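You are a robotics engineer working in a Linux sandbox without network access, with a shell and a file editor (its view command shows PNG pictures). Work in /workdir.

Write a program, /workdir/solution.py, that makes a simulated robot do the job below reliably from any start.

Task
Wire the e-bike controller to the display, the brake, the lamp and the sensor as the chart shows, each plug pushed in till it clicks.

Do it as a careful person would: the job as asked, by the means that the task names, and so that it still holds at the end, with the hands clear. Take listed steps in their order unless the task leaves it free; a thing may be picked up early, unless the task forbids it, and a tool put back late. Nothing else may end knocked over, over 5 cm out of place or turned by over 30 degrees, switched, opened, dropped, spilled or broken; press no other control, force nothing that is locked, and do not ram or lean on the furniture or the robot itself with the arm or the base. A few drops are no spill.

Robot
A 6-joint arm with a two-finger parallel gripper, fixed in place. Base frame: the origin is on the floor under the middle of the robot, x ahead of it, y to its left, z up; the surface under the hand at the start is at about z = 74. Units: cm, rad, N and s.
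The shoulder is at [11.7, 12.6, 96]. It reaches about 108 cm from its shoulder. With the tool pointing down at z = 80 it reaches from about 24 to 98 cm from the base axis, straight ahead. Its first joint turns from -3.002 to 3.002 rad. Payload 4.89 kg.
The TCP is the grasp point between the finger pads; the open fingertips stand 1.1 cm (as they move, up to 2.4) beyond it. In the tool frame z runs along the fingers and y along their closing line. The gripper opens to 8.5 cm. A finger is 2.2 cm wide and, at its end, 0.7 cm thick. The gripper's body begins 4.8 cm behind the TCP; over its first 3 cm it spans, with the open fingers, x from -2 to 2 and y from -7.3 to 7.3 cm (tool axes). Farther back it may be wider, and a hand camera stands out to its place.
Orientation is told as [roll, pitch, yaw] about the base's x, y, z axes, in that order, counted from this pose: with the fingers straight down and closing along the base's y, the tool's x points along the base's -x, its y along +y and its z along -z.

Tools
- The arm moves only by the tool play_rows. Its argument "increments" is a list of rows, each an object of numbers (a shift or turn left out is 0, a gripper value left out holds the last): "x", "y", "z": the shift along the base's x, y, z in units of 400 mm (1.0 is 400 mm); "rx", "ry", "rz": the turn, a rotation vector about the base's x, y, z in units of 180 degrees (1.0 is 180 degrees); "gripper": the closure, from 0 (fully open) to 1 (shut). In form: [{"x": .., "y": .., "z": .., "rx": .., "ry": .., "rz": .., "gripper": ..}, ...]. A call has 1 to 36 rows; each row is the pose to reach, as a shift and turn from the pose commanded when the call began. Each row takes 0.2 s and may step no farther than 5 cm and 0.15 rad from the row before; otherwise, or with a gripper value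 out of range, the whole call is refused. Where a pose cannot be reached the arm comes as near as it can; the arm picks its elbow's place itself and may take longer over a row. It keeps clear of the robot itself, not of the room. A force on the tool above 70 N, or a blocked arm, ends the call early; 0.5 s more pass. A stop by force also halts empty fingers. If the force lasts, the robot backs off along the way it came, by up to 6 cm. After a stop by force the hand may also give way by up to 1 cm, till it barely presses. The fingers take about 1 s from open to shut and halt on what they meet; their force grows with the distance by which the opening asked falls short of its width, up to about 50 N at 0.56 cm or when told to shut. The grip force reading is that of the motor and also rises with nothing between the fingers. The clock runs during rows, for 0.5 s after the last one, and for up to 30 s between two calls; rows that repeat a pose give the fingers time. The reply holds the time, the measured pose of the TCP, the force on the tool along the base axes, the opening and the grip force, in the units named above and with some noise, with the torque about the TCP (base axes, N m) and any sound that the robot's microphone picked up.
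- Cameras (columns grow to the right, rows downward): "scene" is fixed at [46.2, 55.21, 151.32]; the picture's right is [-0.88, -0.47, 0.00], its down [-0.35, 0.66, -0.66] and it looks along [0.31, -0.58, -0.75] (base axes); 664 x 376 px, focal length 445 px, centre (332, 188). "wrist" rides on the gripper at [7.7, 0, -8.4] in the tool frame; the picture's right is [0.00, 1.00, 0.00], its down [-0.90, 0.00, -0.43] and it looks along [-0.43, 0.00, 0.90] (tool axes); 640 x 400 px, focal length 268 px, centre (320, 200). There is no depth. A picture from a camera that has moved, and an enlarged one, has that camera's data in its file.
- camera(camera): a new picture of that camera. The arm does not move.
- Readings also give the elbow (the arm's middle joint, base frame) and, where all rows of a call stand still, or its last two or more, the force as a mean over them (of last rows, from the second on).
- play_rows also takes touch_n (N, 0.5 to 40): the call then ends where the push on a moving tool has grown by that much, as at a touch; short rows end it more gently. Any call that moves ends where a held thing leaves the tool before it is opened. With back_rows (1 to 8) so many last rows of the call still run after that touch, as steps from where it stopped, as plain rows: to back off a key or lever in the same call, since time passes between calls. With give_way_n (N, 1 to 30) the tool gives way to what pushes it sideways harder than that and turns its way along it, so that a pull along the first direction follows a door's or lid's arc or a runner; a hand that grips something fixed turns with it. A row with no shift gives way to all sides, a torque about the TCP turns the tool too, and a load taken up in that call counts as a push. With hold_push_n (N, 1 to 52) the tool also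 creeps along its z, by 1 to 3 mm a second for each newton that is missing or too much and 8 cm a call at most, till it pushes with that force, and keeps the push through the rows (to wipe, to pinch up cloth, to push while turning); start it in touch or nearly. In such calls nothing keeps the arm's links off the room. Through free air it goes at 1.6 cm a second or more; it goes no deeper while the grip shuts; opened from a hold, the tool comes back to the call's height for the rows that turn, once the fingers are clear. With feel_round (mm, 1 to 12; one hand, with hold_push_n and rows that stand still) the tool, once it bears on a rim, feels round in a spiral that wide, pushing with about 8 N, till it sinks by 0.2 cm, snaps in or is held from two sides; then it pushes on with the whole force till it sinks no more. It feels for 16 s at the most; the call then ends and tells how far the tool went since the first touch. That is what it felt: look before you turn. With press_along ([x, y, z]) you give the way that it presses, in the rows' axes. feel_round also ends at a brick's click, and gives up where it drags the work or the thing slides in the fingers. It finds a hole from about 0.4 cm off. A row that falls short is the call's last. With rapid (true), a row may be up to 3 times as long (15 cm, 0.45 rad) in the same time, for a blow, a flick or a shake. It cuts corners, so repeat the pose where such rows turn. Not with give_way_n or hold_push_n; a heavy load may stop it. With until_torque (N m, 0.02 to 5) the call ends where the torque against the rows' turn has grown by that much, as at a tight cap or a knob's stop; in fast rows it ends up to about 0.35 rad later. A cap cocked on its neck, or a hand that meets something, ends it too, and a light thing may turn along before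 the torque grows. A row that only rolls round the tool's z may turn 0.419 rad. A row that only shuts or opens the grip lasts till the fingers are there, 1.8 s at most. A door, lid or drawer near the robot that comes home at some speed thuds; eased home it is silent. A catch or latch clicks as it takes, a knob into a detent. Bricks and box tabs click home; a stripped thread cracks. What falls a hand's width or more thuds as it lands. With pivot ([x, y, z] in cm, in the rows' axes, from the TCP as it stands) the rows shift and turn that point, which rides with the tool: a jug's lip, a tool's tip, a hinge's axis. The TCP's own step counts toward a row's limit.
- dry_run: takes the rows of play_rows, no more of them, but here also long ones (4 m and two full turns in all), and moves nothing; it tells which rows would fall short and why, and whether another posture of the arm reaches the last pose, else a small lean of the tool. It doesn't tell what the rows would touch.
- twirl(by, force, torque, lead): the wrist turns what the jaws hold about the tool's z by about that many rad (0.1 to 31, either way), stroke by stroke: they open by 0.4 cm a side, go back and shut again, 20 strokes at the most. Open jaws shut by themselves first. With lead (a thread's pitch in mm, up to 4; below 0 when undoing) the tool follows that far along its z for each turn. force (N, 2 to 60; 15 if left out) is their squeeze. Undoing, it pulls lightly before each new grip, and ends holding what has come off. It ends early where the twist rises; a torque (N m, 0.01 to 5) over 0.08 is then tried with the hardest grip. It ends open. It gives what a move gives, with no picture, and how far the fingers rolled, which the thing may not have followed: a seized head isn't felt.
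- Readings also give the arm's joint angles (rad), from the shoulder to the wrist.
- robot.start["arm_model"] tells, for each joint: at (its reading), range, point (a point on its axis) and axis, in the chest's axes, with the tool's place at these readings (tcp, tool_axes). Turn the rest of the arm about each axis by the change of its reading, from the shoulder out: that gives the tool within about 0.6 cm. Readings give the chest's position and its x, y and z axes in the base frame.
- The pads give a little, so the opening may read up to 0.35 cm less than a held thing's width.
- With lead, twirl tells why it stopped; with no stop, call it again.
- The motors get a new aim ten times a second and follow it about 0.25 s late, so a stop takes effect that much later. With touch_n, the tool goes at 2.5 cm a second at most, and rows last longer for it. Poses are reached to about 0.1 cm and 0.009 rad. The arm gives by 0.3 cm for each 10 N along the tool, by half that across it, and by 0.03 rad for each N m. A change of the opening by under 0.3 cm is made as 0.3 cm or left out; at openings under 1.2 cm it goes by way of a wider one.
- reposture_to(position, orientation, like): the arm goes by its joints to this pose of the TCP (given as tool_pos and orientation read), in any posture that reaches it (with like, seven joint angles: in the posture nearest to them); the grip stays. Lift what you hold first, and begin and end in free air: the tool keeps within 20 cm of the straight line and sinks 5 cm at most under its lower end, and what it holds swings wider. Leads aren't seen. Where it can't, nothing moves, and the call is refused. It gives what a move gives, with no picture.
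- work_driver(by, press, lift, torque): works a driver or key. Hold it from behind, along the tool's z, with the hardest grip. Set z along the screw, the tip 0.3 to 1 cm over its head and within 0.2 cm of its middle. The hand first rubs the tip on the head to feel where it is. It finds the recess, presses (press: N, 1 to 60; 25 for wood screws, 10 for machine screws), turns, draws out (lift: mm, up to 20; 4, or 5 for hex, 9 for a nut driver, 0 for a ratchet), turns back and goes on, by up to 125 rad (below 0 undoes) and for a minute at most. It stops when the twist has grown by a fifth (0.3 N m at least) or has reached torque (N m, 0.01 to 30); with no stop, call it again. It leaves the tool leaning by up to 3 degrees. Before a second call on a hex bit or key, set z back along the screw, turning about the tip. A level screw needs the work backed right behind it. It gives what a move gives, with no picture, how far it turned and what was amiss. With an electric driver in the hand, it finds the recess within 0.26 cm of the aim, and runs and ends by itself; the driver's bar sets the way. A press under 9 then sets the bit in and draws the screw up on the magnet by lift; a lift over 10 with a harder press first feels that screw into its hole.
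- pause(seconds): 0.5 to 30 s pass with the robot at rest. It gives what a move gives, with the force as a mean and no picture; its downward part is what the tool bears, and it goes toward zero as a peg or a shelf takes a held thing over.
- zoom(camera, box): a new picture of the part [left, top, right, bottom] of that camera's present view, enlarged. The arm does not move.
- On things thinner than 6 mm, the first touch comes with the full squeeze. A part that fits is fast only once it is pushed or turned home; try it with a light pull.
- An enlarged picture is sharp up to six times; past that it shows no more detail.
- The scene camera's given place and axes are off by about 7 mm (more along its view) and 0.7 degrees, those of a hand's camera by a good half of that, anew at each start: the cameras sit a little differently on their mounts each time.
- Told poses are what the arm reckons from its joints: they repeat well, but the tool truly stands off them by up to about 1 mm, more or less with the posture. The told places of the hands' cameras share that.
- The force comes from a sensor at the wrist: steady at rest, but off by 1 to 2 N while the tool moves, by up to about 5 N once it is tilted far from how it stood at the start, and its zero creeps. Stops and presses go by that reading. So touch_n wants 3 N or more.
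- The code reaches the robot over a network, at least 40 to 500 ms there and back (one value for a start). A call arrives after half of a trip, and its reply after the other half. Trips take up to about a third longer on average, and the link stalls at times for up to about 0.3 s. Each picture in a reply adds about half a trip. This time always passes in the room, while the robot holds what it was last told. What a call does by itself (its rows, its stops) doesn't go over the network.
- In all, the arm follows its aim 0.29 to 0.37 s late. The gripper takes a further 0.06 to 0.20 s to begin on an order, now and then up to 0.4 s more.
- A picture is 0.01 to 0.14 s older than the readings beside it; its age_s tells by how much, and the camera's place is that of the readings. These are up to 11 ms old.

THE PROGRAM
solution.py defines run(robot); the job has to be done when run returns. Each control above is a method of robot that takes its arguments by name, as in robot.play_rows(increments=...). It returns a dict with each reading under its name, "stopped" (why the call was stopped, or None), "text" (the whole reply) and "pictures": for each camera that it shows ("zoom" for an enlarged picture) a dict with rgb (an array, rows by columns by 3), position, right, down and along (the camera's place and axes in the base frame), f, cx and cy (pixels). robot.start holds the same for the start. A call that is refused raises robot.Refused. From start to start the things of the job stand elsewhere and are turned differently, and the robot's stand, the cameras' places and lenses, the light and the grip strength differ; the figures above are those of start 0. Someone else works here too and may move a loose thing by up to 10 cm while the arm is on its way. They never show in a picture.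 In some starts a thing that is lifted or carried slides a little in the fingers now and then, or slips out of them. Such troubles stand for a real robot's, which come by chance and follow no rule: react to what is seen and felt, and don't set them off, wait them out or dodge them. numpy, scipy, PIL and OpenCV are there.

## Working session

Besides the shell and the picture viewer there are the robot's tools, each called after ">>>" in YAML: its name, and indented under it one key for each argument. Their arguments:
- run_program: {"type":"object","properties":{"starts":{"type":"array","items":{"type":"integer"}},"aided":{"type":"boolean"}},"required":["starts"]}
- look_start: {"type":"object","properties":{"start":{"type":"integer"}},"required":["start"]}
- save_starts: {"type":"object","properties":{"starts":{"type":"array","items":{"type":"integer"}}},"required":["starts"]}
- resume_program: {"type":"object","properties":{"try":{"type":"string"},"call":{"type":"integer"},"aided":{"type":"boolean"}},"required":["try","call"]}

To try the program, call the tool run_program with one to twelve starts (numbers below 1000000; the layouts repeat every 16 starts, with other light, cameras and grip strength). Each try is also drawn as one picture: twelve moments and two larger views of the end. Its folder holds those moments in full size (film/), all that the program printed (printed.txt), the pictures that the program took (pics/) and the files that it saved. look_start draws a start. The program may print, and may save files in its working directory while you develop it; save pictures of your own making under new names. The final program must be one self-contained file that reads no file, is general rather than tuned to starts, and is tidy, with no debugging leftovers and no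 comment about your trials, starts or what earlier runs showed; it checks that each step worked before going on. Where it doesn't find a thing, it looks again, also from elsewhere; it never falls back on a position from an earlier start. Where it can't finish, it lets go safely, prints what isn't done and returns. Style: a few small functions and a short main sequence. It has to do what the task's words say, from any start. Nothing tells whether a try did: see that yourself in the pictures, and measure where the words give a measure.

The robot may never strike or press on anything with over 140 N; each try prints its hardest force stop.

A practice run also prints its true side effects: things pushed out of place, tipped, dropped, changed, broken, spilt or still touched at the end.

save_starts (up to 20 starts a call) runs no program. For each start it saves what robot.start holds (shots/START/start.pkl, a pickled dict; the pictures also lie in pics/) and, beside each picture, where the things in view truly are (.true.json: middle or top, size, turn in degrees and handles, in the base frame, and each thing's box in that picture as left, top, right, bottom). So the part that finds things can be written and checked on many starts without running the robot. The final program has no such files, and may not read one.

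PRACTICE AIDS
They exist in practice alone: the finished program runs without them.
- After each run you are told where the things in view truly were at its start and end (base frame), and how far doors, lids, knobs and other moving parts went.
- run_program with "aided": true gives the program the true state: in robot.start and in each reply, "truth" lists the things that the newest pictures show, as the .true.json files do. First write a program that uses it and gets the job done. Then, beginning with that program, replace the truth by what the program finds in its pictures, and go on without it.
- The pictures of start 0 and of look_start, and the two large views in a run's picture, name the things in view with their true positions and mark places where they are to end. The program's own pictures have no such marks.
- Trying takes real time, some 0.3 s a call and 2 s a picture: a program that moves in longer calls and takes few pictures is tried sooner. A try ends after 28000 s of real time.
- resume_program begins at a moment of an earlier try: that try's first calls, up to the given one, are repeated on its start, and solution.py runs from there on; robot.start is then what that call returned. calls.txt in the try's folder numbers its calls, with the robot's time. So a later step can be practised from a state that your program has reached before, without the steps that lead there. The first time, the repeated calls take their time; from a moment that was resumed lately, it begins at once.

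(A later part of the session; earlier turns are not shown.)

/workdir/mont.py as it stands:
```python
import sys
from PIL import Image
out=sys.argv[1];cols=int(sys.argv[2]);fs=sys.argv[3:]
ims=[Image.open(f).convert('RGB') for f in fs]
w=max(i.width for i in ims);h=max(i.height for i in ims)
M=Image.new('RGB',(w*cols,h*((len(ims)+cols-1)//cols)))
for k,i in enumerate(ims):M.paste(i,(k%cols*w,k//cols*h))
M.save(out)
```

```bash
cd /workdir && cat > pic.py <<'EOF'
import sys,glob,re
# pic.py run call... -> picture files of those zoom calls
d='runs/'+sys.argv[1]
calls=[int(l.split()[0]) for l in open(d+'/calls.txt') if l.split()[-1]=='zoom']
fs=sorted(glob.glob(d+'/pics/*zoom.png'))
for c in map(int,sys.argv[2:]):
    i=max(k for k,x in enumerate(calls) if x<=c); print(fs[i])
EOF
python3 mont.py /tmp/m.png 2 $(python3 pic.py 022_start24 226 230 242 246 284 288)
```

```text
(no output)
```

View /tmp/m.png

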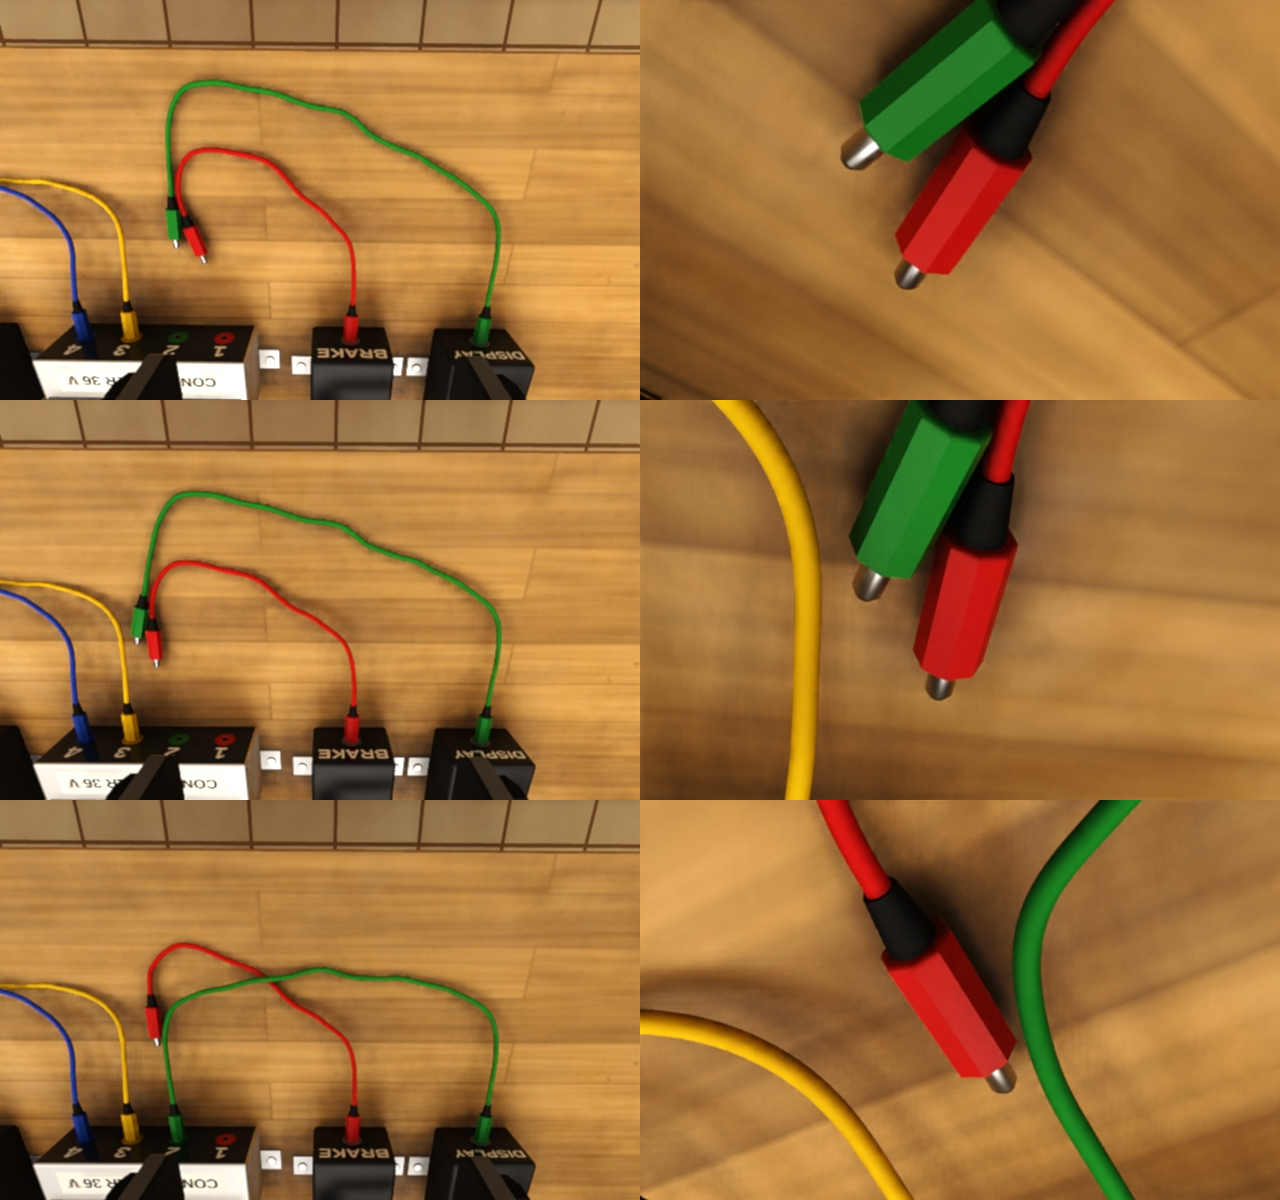

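```bash
cd /workdir && wc -l core.py && cat core.py
```

```text
616 core.py
"""Wire the e-bike controller to its four devices as the chart shows.

The hand camera finds the sockets, the chart and the plugs. The boxes stand in a row along y and face the robot.
Each plug is taken by its body and pushed along x into its socket until it clicks. Lengths are in cm.
"""
from collections import Counter, namedtuple
from dataclasses import dataclass
from functools import cached_property
from itertools import product

import cv2
import numpy as np
from scipy.optimize import least_squares, linear_sum_assignment
from scipy.spatial.transform import Rotation

X, Y, Z = np.eye(3)
AXES = ("x", "y", "z", "rx", "ry", "rz")
COLOURS = {"red": (170, 20, 20), "green": (25, 110, 25), "yellow": (220, 160, 15), "blue": (20, 45, 140)}
TABLE = 74.0
SOCKET_HEIGHT, SOCKET_PITCH, RING_RADIUS, HOLE_RADIUS = 2.8, 4.5, 0.95, 0.36
PLUG_RADIUS, HALF_BODY, CORD_START = 0.65, 1.4, 2.4
BODY = np.array([(x, 0.67 * np.cos(a), 0.67 * np.sin(a))
                 for x in (0.08 - HALF_BODY, HALF_BODY) for a in np.arange(8) * np.pi / 4])
FINGERTIP = np.array([0, 0, -2.38])  # from the TCP, with the fingers down and nearly shut
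TILT = 0.45  # the hand leans back by this much to keep its body off the boxes

Pose = namedtuple("Pose", "pos rot")  # of a plug: its middle, with x toward the pin
Grasp = namedtuple("Grasp", "cost tip rot opening back square")  # only a square grasp serves for plugging in
Job = namedtuple("Job", "socket plug view")  # plug is None where it stands in the socket already


@dataclass(eq=False)
class Socket:
    colour: str
    owner: str
    pos: np.ndarray = None
    clicked: bool = False
    tries: int = 0


class Trouble(Exception):
    """The job cannot go on."""


# Geometry and pictures

def turn(yaw=0.0, tilt=0.0, roll=0.0):
    return Rotation.from_euler("xyz", [roll, -tilt, yaw])


def place(pose, points):
    return pose.pos + np.asarray(points) @ pose.rot.as_matrix().T


def grid(middle, across, down, half_width, half_height, step):
    """The points of a rectangle in space, laid out like the pixels of a picture."""
    u, v = (np.arange(-round(half / step), round(half / step) + 1) * step for half in (half_width, half_height))
    return middle + u[None, :, None] * across + v[:, None, None] * down


def match(image, template):
    """How well the template fits with its middle on each pixel."""
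    rows, columns = (size // 2 for size in template.shape[:2])
    score = cv2.matchTemplate(image, template.astype(np.float32), cv2.TM_CCOEFF_NORMED)
    return np.pad(score, ((rows, rows), (columns, columns)))


def peak(score):
    return np.unravel_index(score.argmax(), score.shape)


def disc(diameter):
    return cv2.getStructuringElement(cv2.MORPH_ELLIPSE, (int(diameter) | 1,) * 2)


class View:
    """A picture of the hand camera, corrected for the shift and turn of the camera on its mount."""

    def __init__(self, picture, mount_error):
        self.picture, self.rgb = picture, picture["rgb"]
        told = np.column_stack([picture[axis] for axis in ("right", "down", "along")])
        self.eye = picture["position"] + told @ mount_error[:3]
        self.axes = told @ Rotation.from_rotvec(mount_error[3:]).as_matrix()

    def pixel(self, points):
        local = (points - self.eye) @ self.axes
        return local[..., :2] / local[..., 2:] * self.picture["f"] + (self.picture["cx"], self.picture["cy"])

    def scale(self, point):
        return self.picture["f"] / ((point - self.eye) @ self.axes[:, 2])

    def sample(self, image, points):
        uv = (self.pixel(points) - 0.5).astype(np.float32)
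        return cv2.remap(np.asarray(image, np.float32), uv[..., 0], uv[..., 1], cv2.INTER_LINEAR)

    def silhouette(self, points):
        mask = np.zeros(self.rgb.shape[:2], np.uint8)
        return cv2.fillConvexPoly(mask, cv2.convexHull(self.pixel(points).reshape(-1, 2).astype(np.int32)), 1)

    @cached_property
    def masks(self):
        r, g, b = cv2.split(cv2.GaussianBlur(self.rgb.astype(np.float32), (0, 0), 1.0))
        masks = {"red": r > 2.4 * g + 5, "green": g > 1.25 * np.maximum(r, b) + 3,
                 "yellow": (g > 3.0 * b + 10) & (g > 0.5 * r) & (g < r), "blue": b > 1.3 * np.maximum(r, g) + 3}
        return {colour: mask.astype(np.uint8) for colour, mask in masks.items()}


class Hand:
    """The robot, steered by the point between its fingertips."""

    def __init__(self, robot):
        self.robot, self.reading = robot, robot.start
        self.mount_error, self.sounds = np.zeros(6), Counter()

    @property
    def rot(self):
        return Rotation.from_euler("xyz", self.reading["orientation"])

    @property
    def tip(self):
        return self.reading["tool_pos"] + self.rot.apply(FINGERTIP)

    @property
    def holding(self):
        return 0.2 < self.reading["opening"] < 2 and self.reading["gripper_force"] > 10

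    def change(self, tip, rot):
        shift = tip - rot.apply(FINGERTIP) - self.reading["tool_pos"]
        return np.r_[shift / 40, (rot * self.rot.inv()).as_rotvec() / np.pi]

    def reaches(self, tip, rot):
        reply = self.robot.dry_run(increments=[dict(zip(AXES, self.change(tip, rot)))])
        if "every row" not in reply["text"]: note("dry", reply["text"][:120].replace("\n", "|"))  # DEV
        return "every row is in reach" in reply["text"]

    def move(self, tip, rot=None, opening=None, step=4.0, rest=1, **options):
        """Go straight to a pose; tell whether nothing stopped the way."""
        change = self.change(np.asarray(tip), self.rot if rot is None else rot)
        count = min(int(max(40 * np.linalg.norm(change[:3]) / step, np.pi * np.linalg.norm(change[3:]) / 0.12)) + 1, 34)
        grip = {} if opening is None else {"gripper": 1 - opening / 8.5}
        rows = [dict(zip(AXES, min(row / count, 1) * change), **grip) for row in range(1, count + rest + 1)]
        self.reading = self.robot.play_rows(increments=rows, **options)
        self.sounds.update(sound for sound in ("snap", "pop") if sound in (self.reading.get("heard") or ""))
        return not self.reading["stopped"]

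    def grip(self, opening):
        self.move(self.tip, opening=opening, rest=2)

    def look(self, point, width):
        """An enlarged view that spans `width` around a point."""
        start = self.robot.start
        camera = View(start["pictures"]["wrist"], self.mount_error)
        home = Pose(np.array(start["tool_pos"]), Rotation.from_euler("xyz", start["orientation"]))
        point = place(home, self.rot.inv().apply(point - self.reading["tool_pos"]))
        size = np.array(camera.rgb.shape[1::-1])
        half = size * np.clip(width * camera.scale(point) / size[0], 1 / 6, 1) / 2
        middle = np.clip(camera.pixel(point), half, size - half)
        box = [int(edge) for edge in (*(middle - half), *(middle + half))]
        return View(self.robot.zoom(camera="wrist", box=box)["pictures"]["zoom"], self.mount_error)

    def look_from(self, point, rot, distance, width):
        self.move(point + distance * rot.apply(Z), rot)
        return self.look(point, width)


# Finding the sockets and reading the chart

def ring_row(middle):
    return middle + np.outer([1.5, 0.5, -0.5, -1.5], SOCKET_PITCH * Y)


def find_controller(hand):
    """Roughly the middle of the controller's row of coloured rings."""
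    face = grid(np.zeros(3), Y, X, 8.2, 1.0, 0.2)
    template = np.full(face.shape, (30.0, 22, 15))
    for ring, colour in zip(ring_row(np.zeros(3)), COLOURS.values()):
        template[np.linalg.norm(face - ring, axis=-1) < RING_RADIUS] = 0.55 * np.array(colour)
    for x, y in ((63, 0), (56, 22), (56, -22), (46, 0)):
        hand.move([x, y, TABLE + 26], turn(tilt=0.5), opening=8.5)
        points = grid(np.array([x + 24, y, TABLE + SOCKET_HEIGHT]), Y, X, 45, 28, 0.2)
        view = hand.look(points.mean(axis=(0, 1)), 200)
        score = match(np.sqrt(view.sample(view.rgb, points)), cv2.blur(np.sqrt(template), (3, 3)))
        note("controller", points[peak(score)], score.max())  # DEV
        if score.max() > 0.6:
            return points[peak(score)]
    raise Trouble("the controller was not found")


def find_ring(view, guess, across, upward, step):
    """The middle of a socket's ring near a guess on the boxes' face, or None."""
    margin = RING_RADIUS + 0.25
    points = grid(guess, Y, -Z, across + margin, upward + margin, step)
    patch = np.sqrt(view.sample(view.rgb, points))
    contrast = np.linalg.norm(patch - np.percentile(patch, 35, axis=(0, 1)), axis=-1).astype(np.float32)
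    radius = np.linalg.norm(grid(np.zeros(3), Y, Z, margin, margin, step), axis=-1)
    score = match(contrast, np.clip(np.minimum(RING_RADIUS - radius, radius - HOLE_RADIUS) / 0.1 + 0.5, 0, 1))
    if across > 2: note("  ring", points[peak(score)] - guess, score.max())  # DEV
    return points[peak(score)] if score.max() > 0.65 else None


def calibrate(hand, middle):
    """Fit the camera's mount and the controller's exact middle to views of its rings from all round."""
    sightings = []
    for rot, distance in ((turn(0, 0.5), 18), (turn(0.6, 0.5), 10), (turn(0, 0.1), 10), (turn(-0.6, 0.5), 10),
                          (turn(0, 0.7, 0.4), 10), (turn(0, 0.7, -0.4), 10), (turn(0, TILT), 8)):
        view = hand.look_from(middle, rot, distance, 22)
        rings = [find_ring(view, guess, 1.3, 1.0, 0.02) for guess in ring_row(middle)]
        sightings += [(view.picture, index, view.pixel(ring)) for index, ring in enumerate(rings) if ring is not None]
    if len(sightings) < 14:
        raise Trouble("the controller's sockets could not be measured")

    def misfit(unknown):
        return np.concatenate([(View(picture, unknown[:6]).pixel(ring_row(unknown[6:])[index]) - pixel)
                               / picture["f"] * 1000 for picture, index, pixel in sightings])

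    fit = least_squares(misfit, np.r_[np.zeros(6), middle], loss="soft_l1", x_scale="jac")
    hand.mount_error = fit.x[:6]
    note("CAL", len(sightings), fit.x[:3], fit.x[3:6] * 1000, fit.x[6:], np.abs(fit.fun).mean(), np.abs(fit.fun).max())  # DEV
    return fit.x[6:]


def word(patch):
    """The light letters on a dark plate, cut out and brought to one size."""
    grey = patch.mean(axis=-1)
    rows, columns = grey.shape
    level = np.percentile(grey[rows // 3:-rows // 3, columns // 4:-columns // 4], (10, 90)).mean()
    _, labels, stats, _ = cv2.connectedComponentsWithStats((grey > level).astype(np.uint8))
    surround = np.r_[0, labels[0], labels[-1], labels[:, 0], labels[:, -1]]
    letters = ~np.isin(labels, surround) & (stats[labels, cv2.CC_STAT_HEIGHT] > rows / 4)
    left, top, width, height = cv2.boundingRect(letters.astype(np.uint8))
    cut = letters[top:top + height + 1, left:left + width + 1].astype(np.float32)
    cut = cv2.blur(cv2.resize(cut, (80, 20), interpolation=cv2.INTER_AREA), (3, 3))
    return (cut - cut.mean()).ravel() / (np.linalg.norm(cut - cut.mean()) + 1e-6)


def find_devices(hand, middle):
    """Search the row on both sides of the controller for four sockets; give their places and labels."""
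    places, labels = [], []
    for (tilt, distance), offset in product(((TILT, 12), (0.75, 15)), (30, 18, -18, -30, -42, 42)):
        guess = middle + offset * Y
        view = hand.look_from(guess, turn(0, tilt), distance, 20)
        ring = find_ring(view, guess, 6.5, 0.4, 0.04)
        if ring is not None and all(abs(ring[1] - other[1]) > 4 for other in places):
            places.append(np.r_[ring[:2], middle[2]])
            labels.append(word(view.sample(view.rgb, grid(ring + 2.35 * Z, -Y, -Z, 3.55, 1.2, 0.03))))
        if len(places) == len(COLOURS):
            return np.array(places), np.array(labels)
    raise Trouble("not all four devices were found")


def chart_words(view):
    """The word that each coloured line of the chart leads to."""
    light = view.rgb.min(axis=-1)
    paper = cv2.blur(((light > 0.6 * view.rgb.max(axis=-1)) & (light > 60)).astype(np.float32), (1, 15)) > 0.35
    ends = []
    for mask in view.masks.values():
        _, labels = cv2.connectedComponents(mask)
        line = np.argwhere(labels == np.bincount(labels[paper & (mask > 0)], minlength=1).argmax())[:, ::-1]
        ends += [line[abs(line[:, 0] - edge) < 3].mean(axis=0) for edge in (line[:, 0].max(), line[:, 0].min())]
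    tops = 80 * np.argsort(np.argsort([-row for _, row in ends[::2]]))
    warp, _ = cv2.findHomography(np.array(ends), np.array([(x, top + 40.0) for top in tops for x in (-280, 20)]))
    plates = cv2.warpPerspective(view.rgb, np.eye(3) if warp is None else warp, (260, 320))
    return np.array([word(plates[top:top + 80]) for top in tops])


def read_chart(hand, middle, labels):
    """For each colour, the index of the device whose label the chart names."""
    for aside, back, tilt in ((0, 12, 1.0), (-10, 10, 0.9), (10, 10, 0.9), (0, 22, 1.05)):
        hand.move(middle + [-back, aside, 22], turn(-0.025 * aside, tilt))
        likeness = chart_words(hand.look(middle + [24, 0, 10], 58 + back)) @ labels.T
        colours, devices = linear_sum_assignment(likeness, maximize=True)
        note("chart", devices, likeness[colours, devices])  # DEV
        if (likeness[colours, devices] > 0.5).sum() >= len(COLOURS) - 1:
            return devices
    raise Trouble("the chart could not be read")


def find_sockets(hand, sockets):
    """Give each socket its place; return the controller's middle."""
    middle = calibrate(hand, find_controller(hand))
    places, labels = find_devices(hand, middle)
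    for socket, pos in zip(sockets, [*ring_row(middle), *places[read_chart(hand, middle, labels)]]):
        socket.pos = pos
    return middle


# Finding the plugs

def spot_plugs(view, lead, points):
    """The plugs of a lead, likeliest first: a thick body with a dark boot and the cord behind it."""
    mask = view.masks[lead[0].colour].copy()
    mask[view.silhouette(grid(lead[0].pos, Y, Z, 1.1, 1.1, 1.1)) > 0] = 0
    plan = view.sample(mask, points) * (points[..., 0] < lead[0].pos[0] + 3)
    dark = (view.sample(view.rgb, points).max(axis=-1) < 50) * (1 - plan)
    kernel = grid(np.zeros(3), Y, X, 3.6, 3.6, points[1, 0, 0] - points[0, 0, 0])

    def likeness(yaw):
        along, across, _ = np.moveaxis(kernel @ turn(yaw).as_matrix(), -1, 0)

        def share(image, back, front, inner, outer):
            zone = (back < along) & (along < front) & (inner <= abs(across)) & (abs(across) < outer)
            return cv2.filter2D(image, -1, zone / zone.sum())

        body = share(plan, -1.2, 1.2, 0, 0.55)
        return (body > 0.65) * (body - share(plan, -1.3, 1.3, 0.9, 1.3) + 0.5 * share(dark, -2.3, -1.7, 0, 0.3)
                                + 0.5 * share(plan, -3.5, -2.7, 0, 0.3) - 0.5 * share(plan, 2.0, 3.0, 0, 0.5))

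    yaws = np.radians(np.arange(-180, 180, 7.5))
    scores, plugs = np.array([likeness(yaw) for yaw in yaws]), []
    while scores.max() > 0.95:
        index, row, column = peak(scores)
        plugs.append(Pose(points[row, column], turn(yaws[index])))
< truncated lines 315-331 >
...ax(axis=0)

    def moved(change):
        return Pose(plug.pos + [*change[:2], 0], plug.rot * turn(change[2]))

    def misfit(change):
        return ((view.pixel(place(moved(change), BODY)) @ directions).max(axis=0) - seen) / scale

    fit = least_squares(misfit, np.zeros(3), loss="soft_l1", f_scale=0.03)
    note("  refine", moved(fit.x).pos, np.degrees(moved(fit.x).rot.as_euler("xyz")[2]), np.abs(fit.fun).mean(), truth(colour, plug.pos))  # DEV
    return moved(fit.x) if np.abs(fit.fun).mean() < 0.2 else None


def is_filled(view, socket):
    """Whether a plug stands in the socket. One that lies just below looks alike, so every other try doubts it."""
    body = view.sample(view.masks[socket.colour], grid(socket.pos + [-1.9, 0, 0.3], Y, X, 0.3, 0.6, 0.1))
    if body.mean() > 0.1 or socket.clicked: note("  filled?", socket.colour, socket.owner, body.mean(), socket.clicked)  # DEV
    return body.mean() > 0.6 and (socket.clicked or socket.tries % 2 == 0)


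def lead_jobs(view, lead, points):
    """Pair the loose plugs of a lead with its empty sockets, and name the filled ones that have yet to click."""
    filled = [socket for socket in lead if is_filled(view, socket)]
    for socket in lead:
        socket.clicked &= socket in filled
    jobs = [Job(socket, None, view) for socket in filled if not socket.clicked]
    empty = sorted(set(lead) - set(filled), key=lambda socket: socket.pos[1])
    plugs = [plug for plug in (spot_plugs(view, lead, points) if empty else []) if all(
        np.linalg.norm(view.pixel(plug.pos) - view.pixel(socket.pos - HALF_BODY * X)) > 1.5 * view.scale(plug.pos)
        for socket in filled)]
    plugs = sorted(plugs[:len(empty)], key=lambda plug: plug.pos[1])
    if len(plugs) == 1:
        empty.sort(key=lambda socket: abs(socket.pos[1] - plugs[0].pos[1]))
    return jobs + [Job(socket, plug, view) for socket, plug in zip(empty, plugs)]


def survey(hand, middle, sockets, attempt):
    """Look down on each side of the controller that has work left, or on both to confirm; list the jobs."""
    forward, outward, height, width = ((0, 0, 23, 56), (5, 9, 26, 90), (3, -9, 30, 90))[attempt % 3]
    leads, jobs = list(zip(sockets[:len(COLOURS)], sockets[len(COLOURS):])), []
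    confirming = all(socket.clicked for socket in sockets)
    for side in (1, -1) if hand.tip[1] > middle[1] else (-1, 1):
        here = [lead for lead in leads if (lead[1].pos[1] - middle[1]) * side > 0]
        if confirming or not all(socket.clicked for lead in here for socket in lead):
            centre = middle + [-13, 16 * side, PLUG_RADIUS - SOCKET_HEIGHT]
            hand.move(centre + [forward, outward * side, height], turn(), opening=8.5)
            view = hand.look(centre, width)
            jobs += [job for lead in here for job in lead_jobs(view, lead, grid(centre, Y, X, 38, 18, 0.15))]
    return jobs


# Taking and carrying a plug

def follow_lead(view, colour, plug):
    """Poses on the plug and on the cord behind it, by their distance back from the plug's middle."""
    poses = {back: Pose(place(plug, -back * X), plug.rot) for back in (0, -0.5, 0.5, 1.0, 1.6)}
    pose = Pose(place(plug, [-CORD_START, 0, -0.35]), plug.rot)
    cord = cv2.GaussianBlur(view.masks[colour].astype(np.float32), (0, 0), 0.12 * view.scale(plug.pos))
    for step in range(1, 9):
        bends = [Pose(pose.pos, pose.rot * turn(bend)) for bend in np.linspace(-0.7, 0.7, 21)]
        shares = view.sample(cord, np.array([place(bend, np.outer([0.6, 1, 1.4], -X)) for bend in bends])).mean(axis=1)
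        if shares.max() < 0.3:
            break
        bend = bends[shares.argmax()]
        pose = poses[CORD_START + step] = Pose(place(bend, -X), bend.rot)
    return poses


def hits_boxes(tip, rot, opening, middle):
    finger = opening / 2 + 0.8
    sections = [(-1.1, 1.1, finger, 0), (-1.1, 1.1, finger + 0.6, 1.5), (-2, 2, finger + 1.6, 4.5), (-2, 2, 6.6, 7),
                (-10.5, -5, 2.5, 8)]  # x from, x to, half width and height of the fingers, the body and the camera
    corners = place(Pose(tip, rot), [(x, side * y, z) for *xs, y, z in sections for x in xs for side in (-1, 1)])
    return (corners[:, 0] - middle[0] > np.where(corners[:, 2] < middle[2] + 4.5, -0.25, 1.0)).any()


def grasps(view, colour, plug, middle):
    """The ways to take a plug or its cord clear of the boxes, best first: square, and with no lead under a finger."""
    floor, options = middle[2] - SOCKET_HEIGHT, []
    own = cv2.dilate(view.silhouette(place(plug, BODY)), disc(0.4 * view.scale(plug.pos)))
    clutter = (np.max(list(view.masks.values()), axis=0) & (1 - own)).astype(np.float32)
    for (back, pose), skew, (tilt, flip) in product(follow_lead(view, colour, plug).items(),
                                                    (0, -0.25, 0.25, -0.5, 0.5), ((TILT, 0), (0, 0), (0, np.pi))):
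        level, opening = pose.rot * turn(skew + flip), 2.3 + 3.4 * abs(skew)
        tip = np.r_[pose.pos[:2], floor + (0.13 if back < CORD_START else 0.05) + 1.1 * np.sin(tilt)]
        if hits_boxes(tip, level * turn(0, tilt), opening, middle):
            continue
        finger = grid([-0.2, 0.8 + opening / 4, floor + 0.4 - tip[2]], Y, X, 0.15 + opening / 4, 1.4, 0.1)
        overlap = sum(view.sample(clutter, place(Pose(tip, level), finger * (1, side, 1))).sum() for side in (-1, 1))
        square = back == 0 and tilt == TILT
        cost = (0.01 * overlap + 0.4 * (not square) + 0.5 * (back > CORD_START) + 0.2 * abs(back) + 0.5 * abs(skew)
                + 0.1 * flip + 0.1 * (tilt == 0))
        options.append(Grasp(cost, tip, level * turn(0, tilt), opening, back, square))
    return sorted(options, key=lambda grasp: grasp.cost)


def best_grasp(hand, view, colour, plug, middle):
    return next((g for g in grasps(view, colour, plug, middle)[:25] if hand.reaches(g.tip, g.rot)), None)


def pick_up(hand, job, middle):
    """Take the job's plug, after a close look. Gives the grasp and the plug's middle in the hand, or None."""
    colour, plug = job.socket.colour, job.plug
    grasp = best_grasp(hand, job.view, colour, plug, middle)
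    if grasp is None:
        return None
    hand.move(grasp.tip + 12 * Z, grasp.rot, opening=grasp.opening)
    if grasp.back < CORD_START:
        hand.move(grasp.tip + 7 * Z, grasp.rot)
        view = hand.look(plug.pos, 11)
        plug = refine(view, colour, plug)
        grasp = plug and best_grasp(hand, view, colour, plug, middle)
        if grasp is None:
            return None
    note("  grasp", grasp.cost, grasp.back, grasp.tip, (plug.rot.inv() * grasp.rot).as_euler("xyz"), grasp.opening)  # DEV
    hand.move(grasp.tip + 4 * Z, grasp.rot, opening=grasp.opening, rest=2)
    hand.move(grasp.tip, grasp.rot, step=0.4, touch_n=5)
    hand.grip(0)
    note("  closed", hand.tip - grasp.tip, hand.reading["opening"], hand.reading["gripper_force"], hand.reading["wrist_force"])  # DEV
    if not hand.holding:
        return None
    square = grasp.square and abs(hand.reading["opening"] - 2 * PLUG_RADIUS) < 0.14
    return grasp._replace(square=square), hand.rot.inv().apply(plug.pos - hand.tip) * (1, 0, 1)


def carry(hand, tip, rot, middle):
    """Lift what is held just over the other plugs, take it across and lower it; tell whether it came along."""
    height = middle[2] + 2.8
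    hand.move([min(hand.tip[0], middle[0] - 4), hand.tip[1], height], step=2)
    if hand.holding:
        hand.move([*tip[:2], height], rot, step=2.5)
    if hand.holding:
        hand.move(tip, rot, step=1, touch_n=8)
    return hand.holding


def lay_down(hand, job, grasp, middle):
    """Put the plug on a free patch before its socket, pointing at the boxes."""
    points = grid(job.socket.pos + [-10.5, 0, PLUG_RADIUS - SOCKET_HEIGHT], Y, X, 12, 9, 0.25)
    others = np.max([mask for colour, mask in job.view.masks.items() if colour != job.socket.colour], axis=0)
    ahead, aside, _ = np.moveaxis(points - job.socket.pos, -1, 0)
    cost = 30 * cv2.blur(job.view.sample(others, points), (19, 31)) + 0.05 * abs(aside) + 0.02 * abs(ahead + 9)
    cost += 0.5 * (np.linalg.norm(points - job.plug.pos, axis=-1) < 2)
    cost[(abs(ahead + 10.5) > 4) | (abs(aside) > 8)] = np.inf
    x, y, _ = points[peak(-cost)]
    yaw = np.pi * round(((job.plug.rot.inv() * grasp.rot).as_euler("xyz")[2]) / np.pi) * (grasp.back < CORD_START)
    rot = turn(yaw - grasp.rot.as_euler("xyz")[2]) * grasp.rot
    note("  LAY", x, y, yaw)  # DEV
    carry(hand, [max(x - grasp.back, middle[0] - 17), y, grasp.tip[2] + 0.05], rot, middle)


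def let_go(hand):
    """Open a little, draw the fingers straight back and rise over the boxes."""
    if hand.reading["opening"] < 2.2:
        hand.grip(2.5)
    hand.move(hand.tip + 3 * hand.rot.apply(Z), step=1.5)
    hand.move([*hand.tip[:2], max(hand.tip[2], TABLE + 16)])


# Plugging in

def has_slid(hand, colour, held):
    """Whether the cord's start or the body's nose shows elsewhere along the plug's line than in a true grasp."""
    plug = Pose(hand.tip + hand.rot.apply(held), hand.rot * turn(0, -TILT))
    view = hand.look(plug.pos, 7)
    strip = grid(0.5 * Z, Y, X, 0.15, 4.5, 0.02)
    coloured = view.sample(view.masks[colour], place(plug, strip)).mean(axis=1) > 0.5
    edges = strip[1:, 0, 0][coloured[:-1] & ~coloured[1:]]
    note("  marks", colour, [min(edges, key=lambda e: abs(e - m), default=9) - m for m in (-2.8, 1.75)], truth(colour, plug.pos), hand.reading["opening"])  # DEV
    return not all((abs(edges - mark) < 0.3).any() for mark in (-2.8, 1.75))


def press(hand, end, limit):
    """Push toward `end` in short steps, steering against the arm's sag, up to a click or a force; then ease off."""
    snaps, unloaded, strain = hand.sounds["snap"], hand.reading["wrist_force"][0], np.zeros(3)
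    for _ in range(16):
        clicked = hand.sounds["snap"] > snaps  # one more step after the click takes the plug to its stop
        aim = np.r_[hand.tip[0] + 0.3, end[1:]]
        hand.move(aim, turn(0, TILT))
        strain += aim - hand.tip
        if clicked or unloaded - hand.reading["wrist_force"][0] > limit or hand.tip[0] > end[0]:
            break
    note("  press", limit, hand.sounds["snap"] > snaps, hand.tip - end, unloaded - hand.reading["wrist_force"][0], strain, truth_near(hand.tip))  # DEV
    hand.move(hand.tip - 0.85 * strain)
    note("    eased", hand.reading["wrist_force"])  # DEV
    return hand.sounds["snap"] > snaps


def push_home(hand, socket):
    """Push a plug that stands in its socket by the back of its body, where the fingers cannot slip."""
    home = socket.pos + [-2 * HALF_BODY - 0.9, 0, -0.75]
    if not hand.move(home - 1.25 * X, turn(0, TILT), step=0.5, touch_n=6):
        return False
    hand.grip(0.8)
    return press(hand, home + 0.5 * X, 52) or abs(hand.tip[0] - home[0]) < 0.2


def plug_in(hand, socket, held, middle):
    """Take the held plug to its socket and push it in; where it will not click, end holding it clear of the box."""
    rot = turn(0, TILT)
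    seat = socket.pos + [-HALF_BODY, 0, 0.05] - rot.apply(held)
    if not carry(hand, seat - 4.8 * X, rot, middle) or (has_slid(hand, socket.colour, held) and socket.tries % 3):
        return False
    for miss in (0 * Z, 0.2 * Z, -0.2 * Z, 0.25 * Y, -0.25 * Y):
        hand.move(seat + miss - 1.4 * X, rot, step=1)
        if press(hand, seat + miss + 0.4 * X, 0.5 * hand.reading["gripper_force"]):
            return True
        if not hand.holding:
            return False
        if hand.tip[0] > seat[0] - 0.75:  # the pin is in, but the socket is too stiff for the pads' friction
            hand.grip(2.2)
            if push_home(hand, socket):
                return True
            hand.grip(2.2)
            hand.move(seat - 0.5 * X, rot, step=0.5, touch_n=6)
            hand.grip(0)
            break
    hand.move(seat - 3 * X, rot, step=0.5)
    return False


# The job

def is_blocked(job, jobs):
    """Whether another loose plug lies where this one's cord would come to lie."""
    offsets = [job.socket.pos - other.plug.pos for other in jobs if other is not job and other.plug]
    return any(ahead < 12 and abs(aside) < 2.6 for ahead, aside, _ in offsets)


def burden(job, jobs, middle):
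    """Low for what is best done next: plugs that lie free, and those that a moving cord could shove to the boxes."""
    if job.plug is None:
        return 0
    cost = min((grasp.cost for grasp in grasps(job.view, job.socket.colour, job.plug, middle)), default=9)
    return cost + is_blocked(job, jobs) + 0.3 * min(middle[0] - job.plug.pos[0], 6) + 0.3 * job.socket.tries


def work_on(hand, job, blocked, middle):
    """Plug one plug in, or else leave it lying better; tell whether it clicked."""
    if job.plug is None:
        hand.move(job.socket.pos + [-5, 0, 12], turn(0, TILT), opening=2.2)
        return push_home(hand, job.socket)
    taken = pick_up(hand, job, middle)
    if taken:
        grasp, held = taken
        if grasp.square and not blocked and plug_in(hand, job.socket, held, middle):
            return True
        if hand.holding:
            lay_down(hand, job, grasp, middle)
    return False


def wire(hand, middle, sockets):
    """Look, do the easiest job and look again, until every plug has clicked and is seen in its socket."""
    misses = 0
    for _ in range(60):
        if hand.sounds.pop("pop", 0):  # some plug came loose, so each is pushed home again
            for socket in sockets:
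                socket.clicked, socket.tries = False, 0
        jobs = survey(hand, middle, sockets, misses)
        if all(socket.clicked for socket in sockets):
            return
        misses = 0 if jobs else misses + 1
        if misses > 5:
            raise Trouble("a plug was not found")
        if jobs:
            note("JOBS", [(j.socket.colour, j.socket.owner[0], burden(j, jobs, middle), is_blocked(j, jobs)) for j in jobs])  # DEV
            job = min(jobs, key=lambda job: burden(job, jobs, middle))
            job.socket.tries += 1
            note("DO", job.socket.colour, job.socket.owner, job.socket.tries, job.plug and job.plug.pos - job.socket.pos, hand.reading["clock"])  # DEV
            job.socket.clicked = work_on(hand, job, is_blocked(job, jobs) and job.socket.tries == 1, middle)
            let_go(hand)
    raise Trouble("a plug would not go in")


def run(robot):
    robot = Spy(robot)  # DEV
    hand = Hand(robot)
    sockets = [Socket(colour, owner) for owner in ("controller", "device") for colour in COLOURS]
    try:
        wire(hand, find_sockets(hand, sockets), sockets)
        print("All eight plugs have clicked and stand in their sockets.")
    except (Trouble, robot.Refused) as trouble:
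        if hand.holding:
            hand.move([*hand.tip[:2], TABLE + 1], step=0.5, touch_n=5)
        let_go(hand)
        print(f"Stopped: {trouble}. Not plugged in:",
              ", ".join(f"{socket.colour} lead at its {socket.owner}" for socket in sockets if not socket.clicked))
```

```bash
cd /workdir && cat build.sh && cat devtail* 2>/dev/null | head -80; cat summ.py; cat pic.py; ls
```

```text
#!/bin/sh
# build.sh dev | final
if [ "$1" = final ]; then grep -v '# DEV$' core.py > solution.py; else cat core.py devtail.py > solution.py; fi
python3 -m py_compile solution.py && wc -l solution.py


# ---- development hooks ----
_LOG = []
_SPY = []
def _fmt(x):
    if isinstance(x, np.ndarray): return '[' + ' '.join('%.2f' % v for v in x.ravel()) + ']'
    if isinstance(x, (float, np.floating)): return '%.2f' % x
    if isinstance(x, (list, tuple)): return '(' + ' '.join(_fmt(v) for v in x) + ')'
    return str(x)
def note(*a):
    with open('log.txt', 'a') as f: f.write(('%3d ' % _SPY[0].n if _SPY else '') + ' '.join(_fmt(x) for x in a) + '\n')
def truth(c, pos):
    T = [t for t in (_SPY[0].last.get('truth', []) if _SPY else []) if t['name'] == c + ' plug']
    if not T: return ''
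    t = min(T, key=lambda t: np.linalg.norm(np.array(t['centre']) - pos))
    return 'TRUE', np.array(t['centre']) - pos, int((t['yaw'] + 270) % 360 - 180), t['tilt']
class Spy:
    def __init__(s, r): s.r = r; s.start = r.start; s.Refused = r.Refused; s.last = r.start; s.n = 0; _SPY.append(s)
    def __getattr__(s, n):
        f = getattr(s.r, n)
        def g(**k):
            s.n += 1
            x = f(**k)
            if x.get('truth'): s.last = x
            if n == 'play_rows' and (x.get('heard') or x.get('stopped')) and k.get('touch_n', 0) < 20:
                note('    EVENT', x.get('heard'), (x.get('stopped') or '')[:110], x['tool_pos'], x['wrist_force'])
            return x
        return g
def truth_near(pos):
    T = [t for t in _SPY[0].last.get('truth', []) if t['name'].endswith(' plug')]
    if not T: return ''
    t = min(T, key=lambda t: np.linalg.norm(np.array(t['centre']) - pos))
    return 'TRUE', np.array(t['centre']), int((t['yaw'] + 270) % 360 - 180), t['tilt']
import sys,glob,re
for d in sorted(glob.glob(f'runs/{sys.argv[1]}_start*'),key=lambda d:int(d.split('start')[1])):
    L=open(d+'/log.txt').read().split('\n')
    g=lambda k:[l for l in L if k in l]
    marks=[max(abs(float(x)) for x in re.search(r'\(([^)]*)\)',l).group(1).split()) for l in g(' marks ')]
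    rings=[float(l.split()[-1]) for l in g(' ring ')]
    ch=[min(map(float,re.findall(r'\[([^\]]*)\]',l)[1].split())) for l in g(' chart ')]
    ev=[l for l in g('EVENT') if 'snap' not in l]
    print(d[5:],'DO',len(g(' DO ')),'lay',len(g(' LAY ')),'cord',sum(float(l.split()[3])>2.4 for l in g(' grasp ')),'shoulder',len(g('press 52')),'pressF',sum('False' in l for l in g(' press ')),
      'slid',sum(m>.3 for m in marks),'ev',len(ev),'pop',len(g('pop')),'dry',len(g(' dry ')),'| ctl',[l.split()[-1] for l in g(' controller [')],'cal',g(' CAL ')[0].split()[2],g(' CAL ')[0].split()[-1],'ring',min(rings),len(rings),'chart',ch,
      'grip',min([float(l.split(']')[1].split()[1]) for l in g(' closed ')],default=0))
import sys,glob,re
# pic.py run call... -> picture files of those zoom calls
d='runs/'+sys.argv[1]
calls=[int(l.split()[0]) for l in open(d+'/calls.txt') if l.split()[-1]=='zoom']
fs=sorted(glob.glob(d+'/pics/*zoom.png'))
for c in map(int,sys.argv[2:]):
    i=max(k for k,x in enumerate(calls) if x<=c); print(fs[i])
__pycache__
build.sh
chart_dev.py
core.py
core1.py
core_v1.py
dev.py
devtail.py
exp_head.py
m.png
mont.py
pic.py
pics
runs
sheet.py
sheet0.png
sheet12.png
sheet4.png
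sheet8.png
shots
solution.py
start0
summ.py
t_main.py
```

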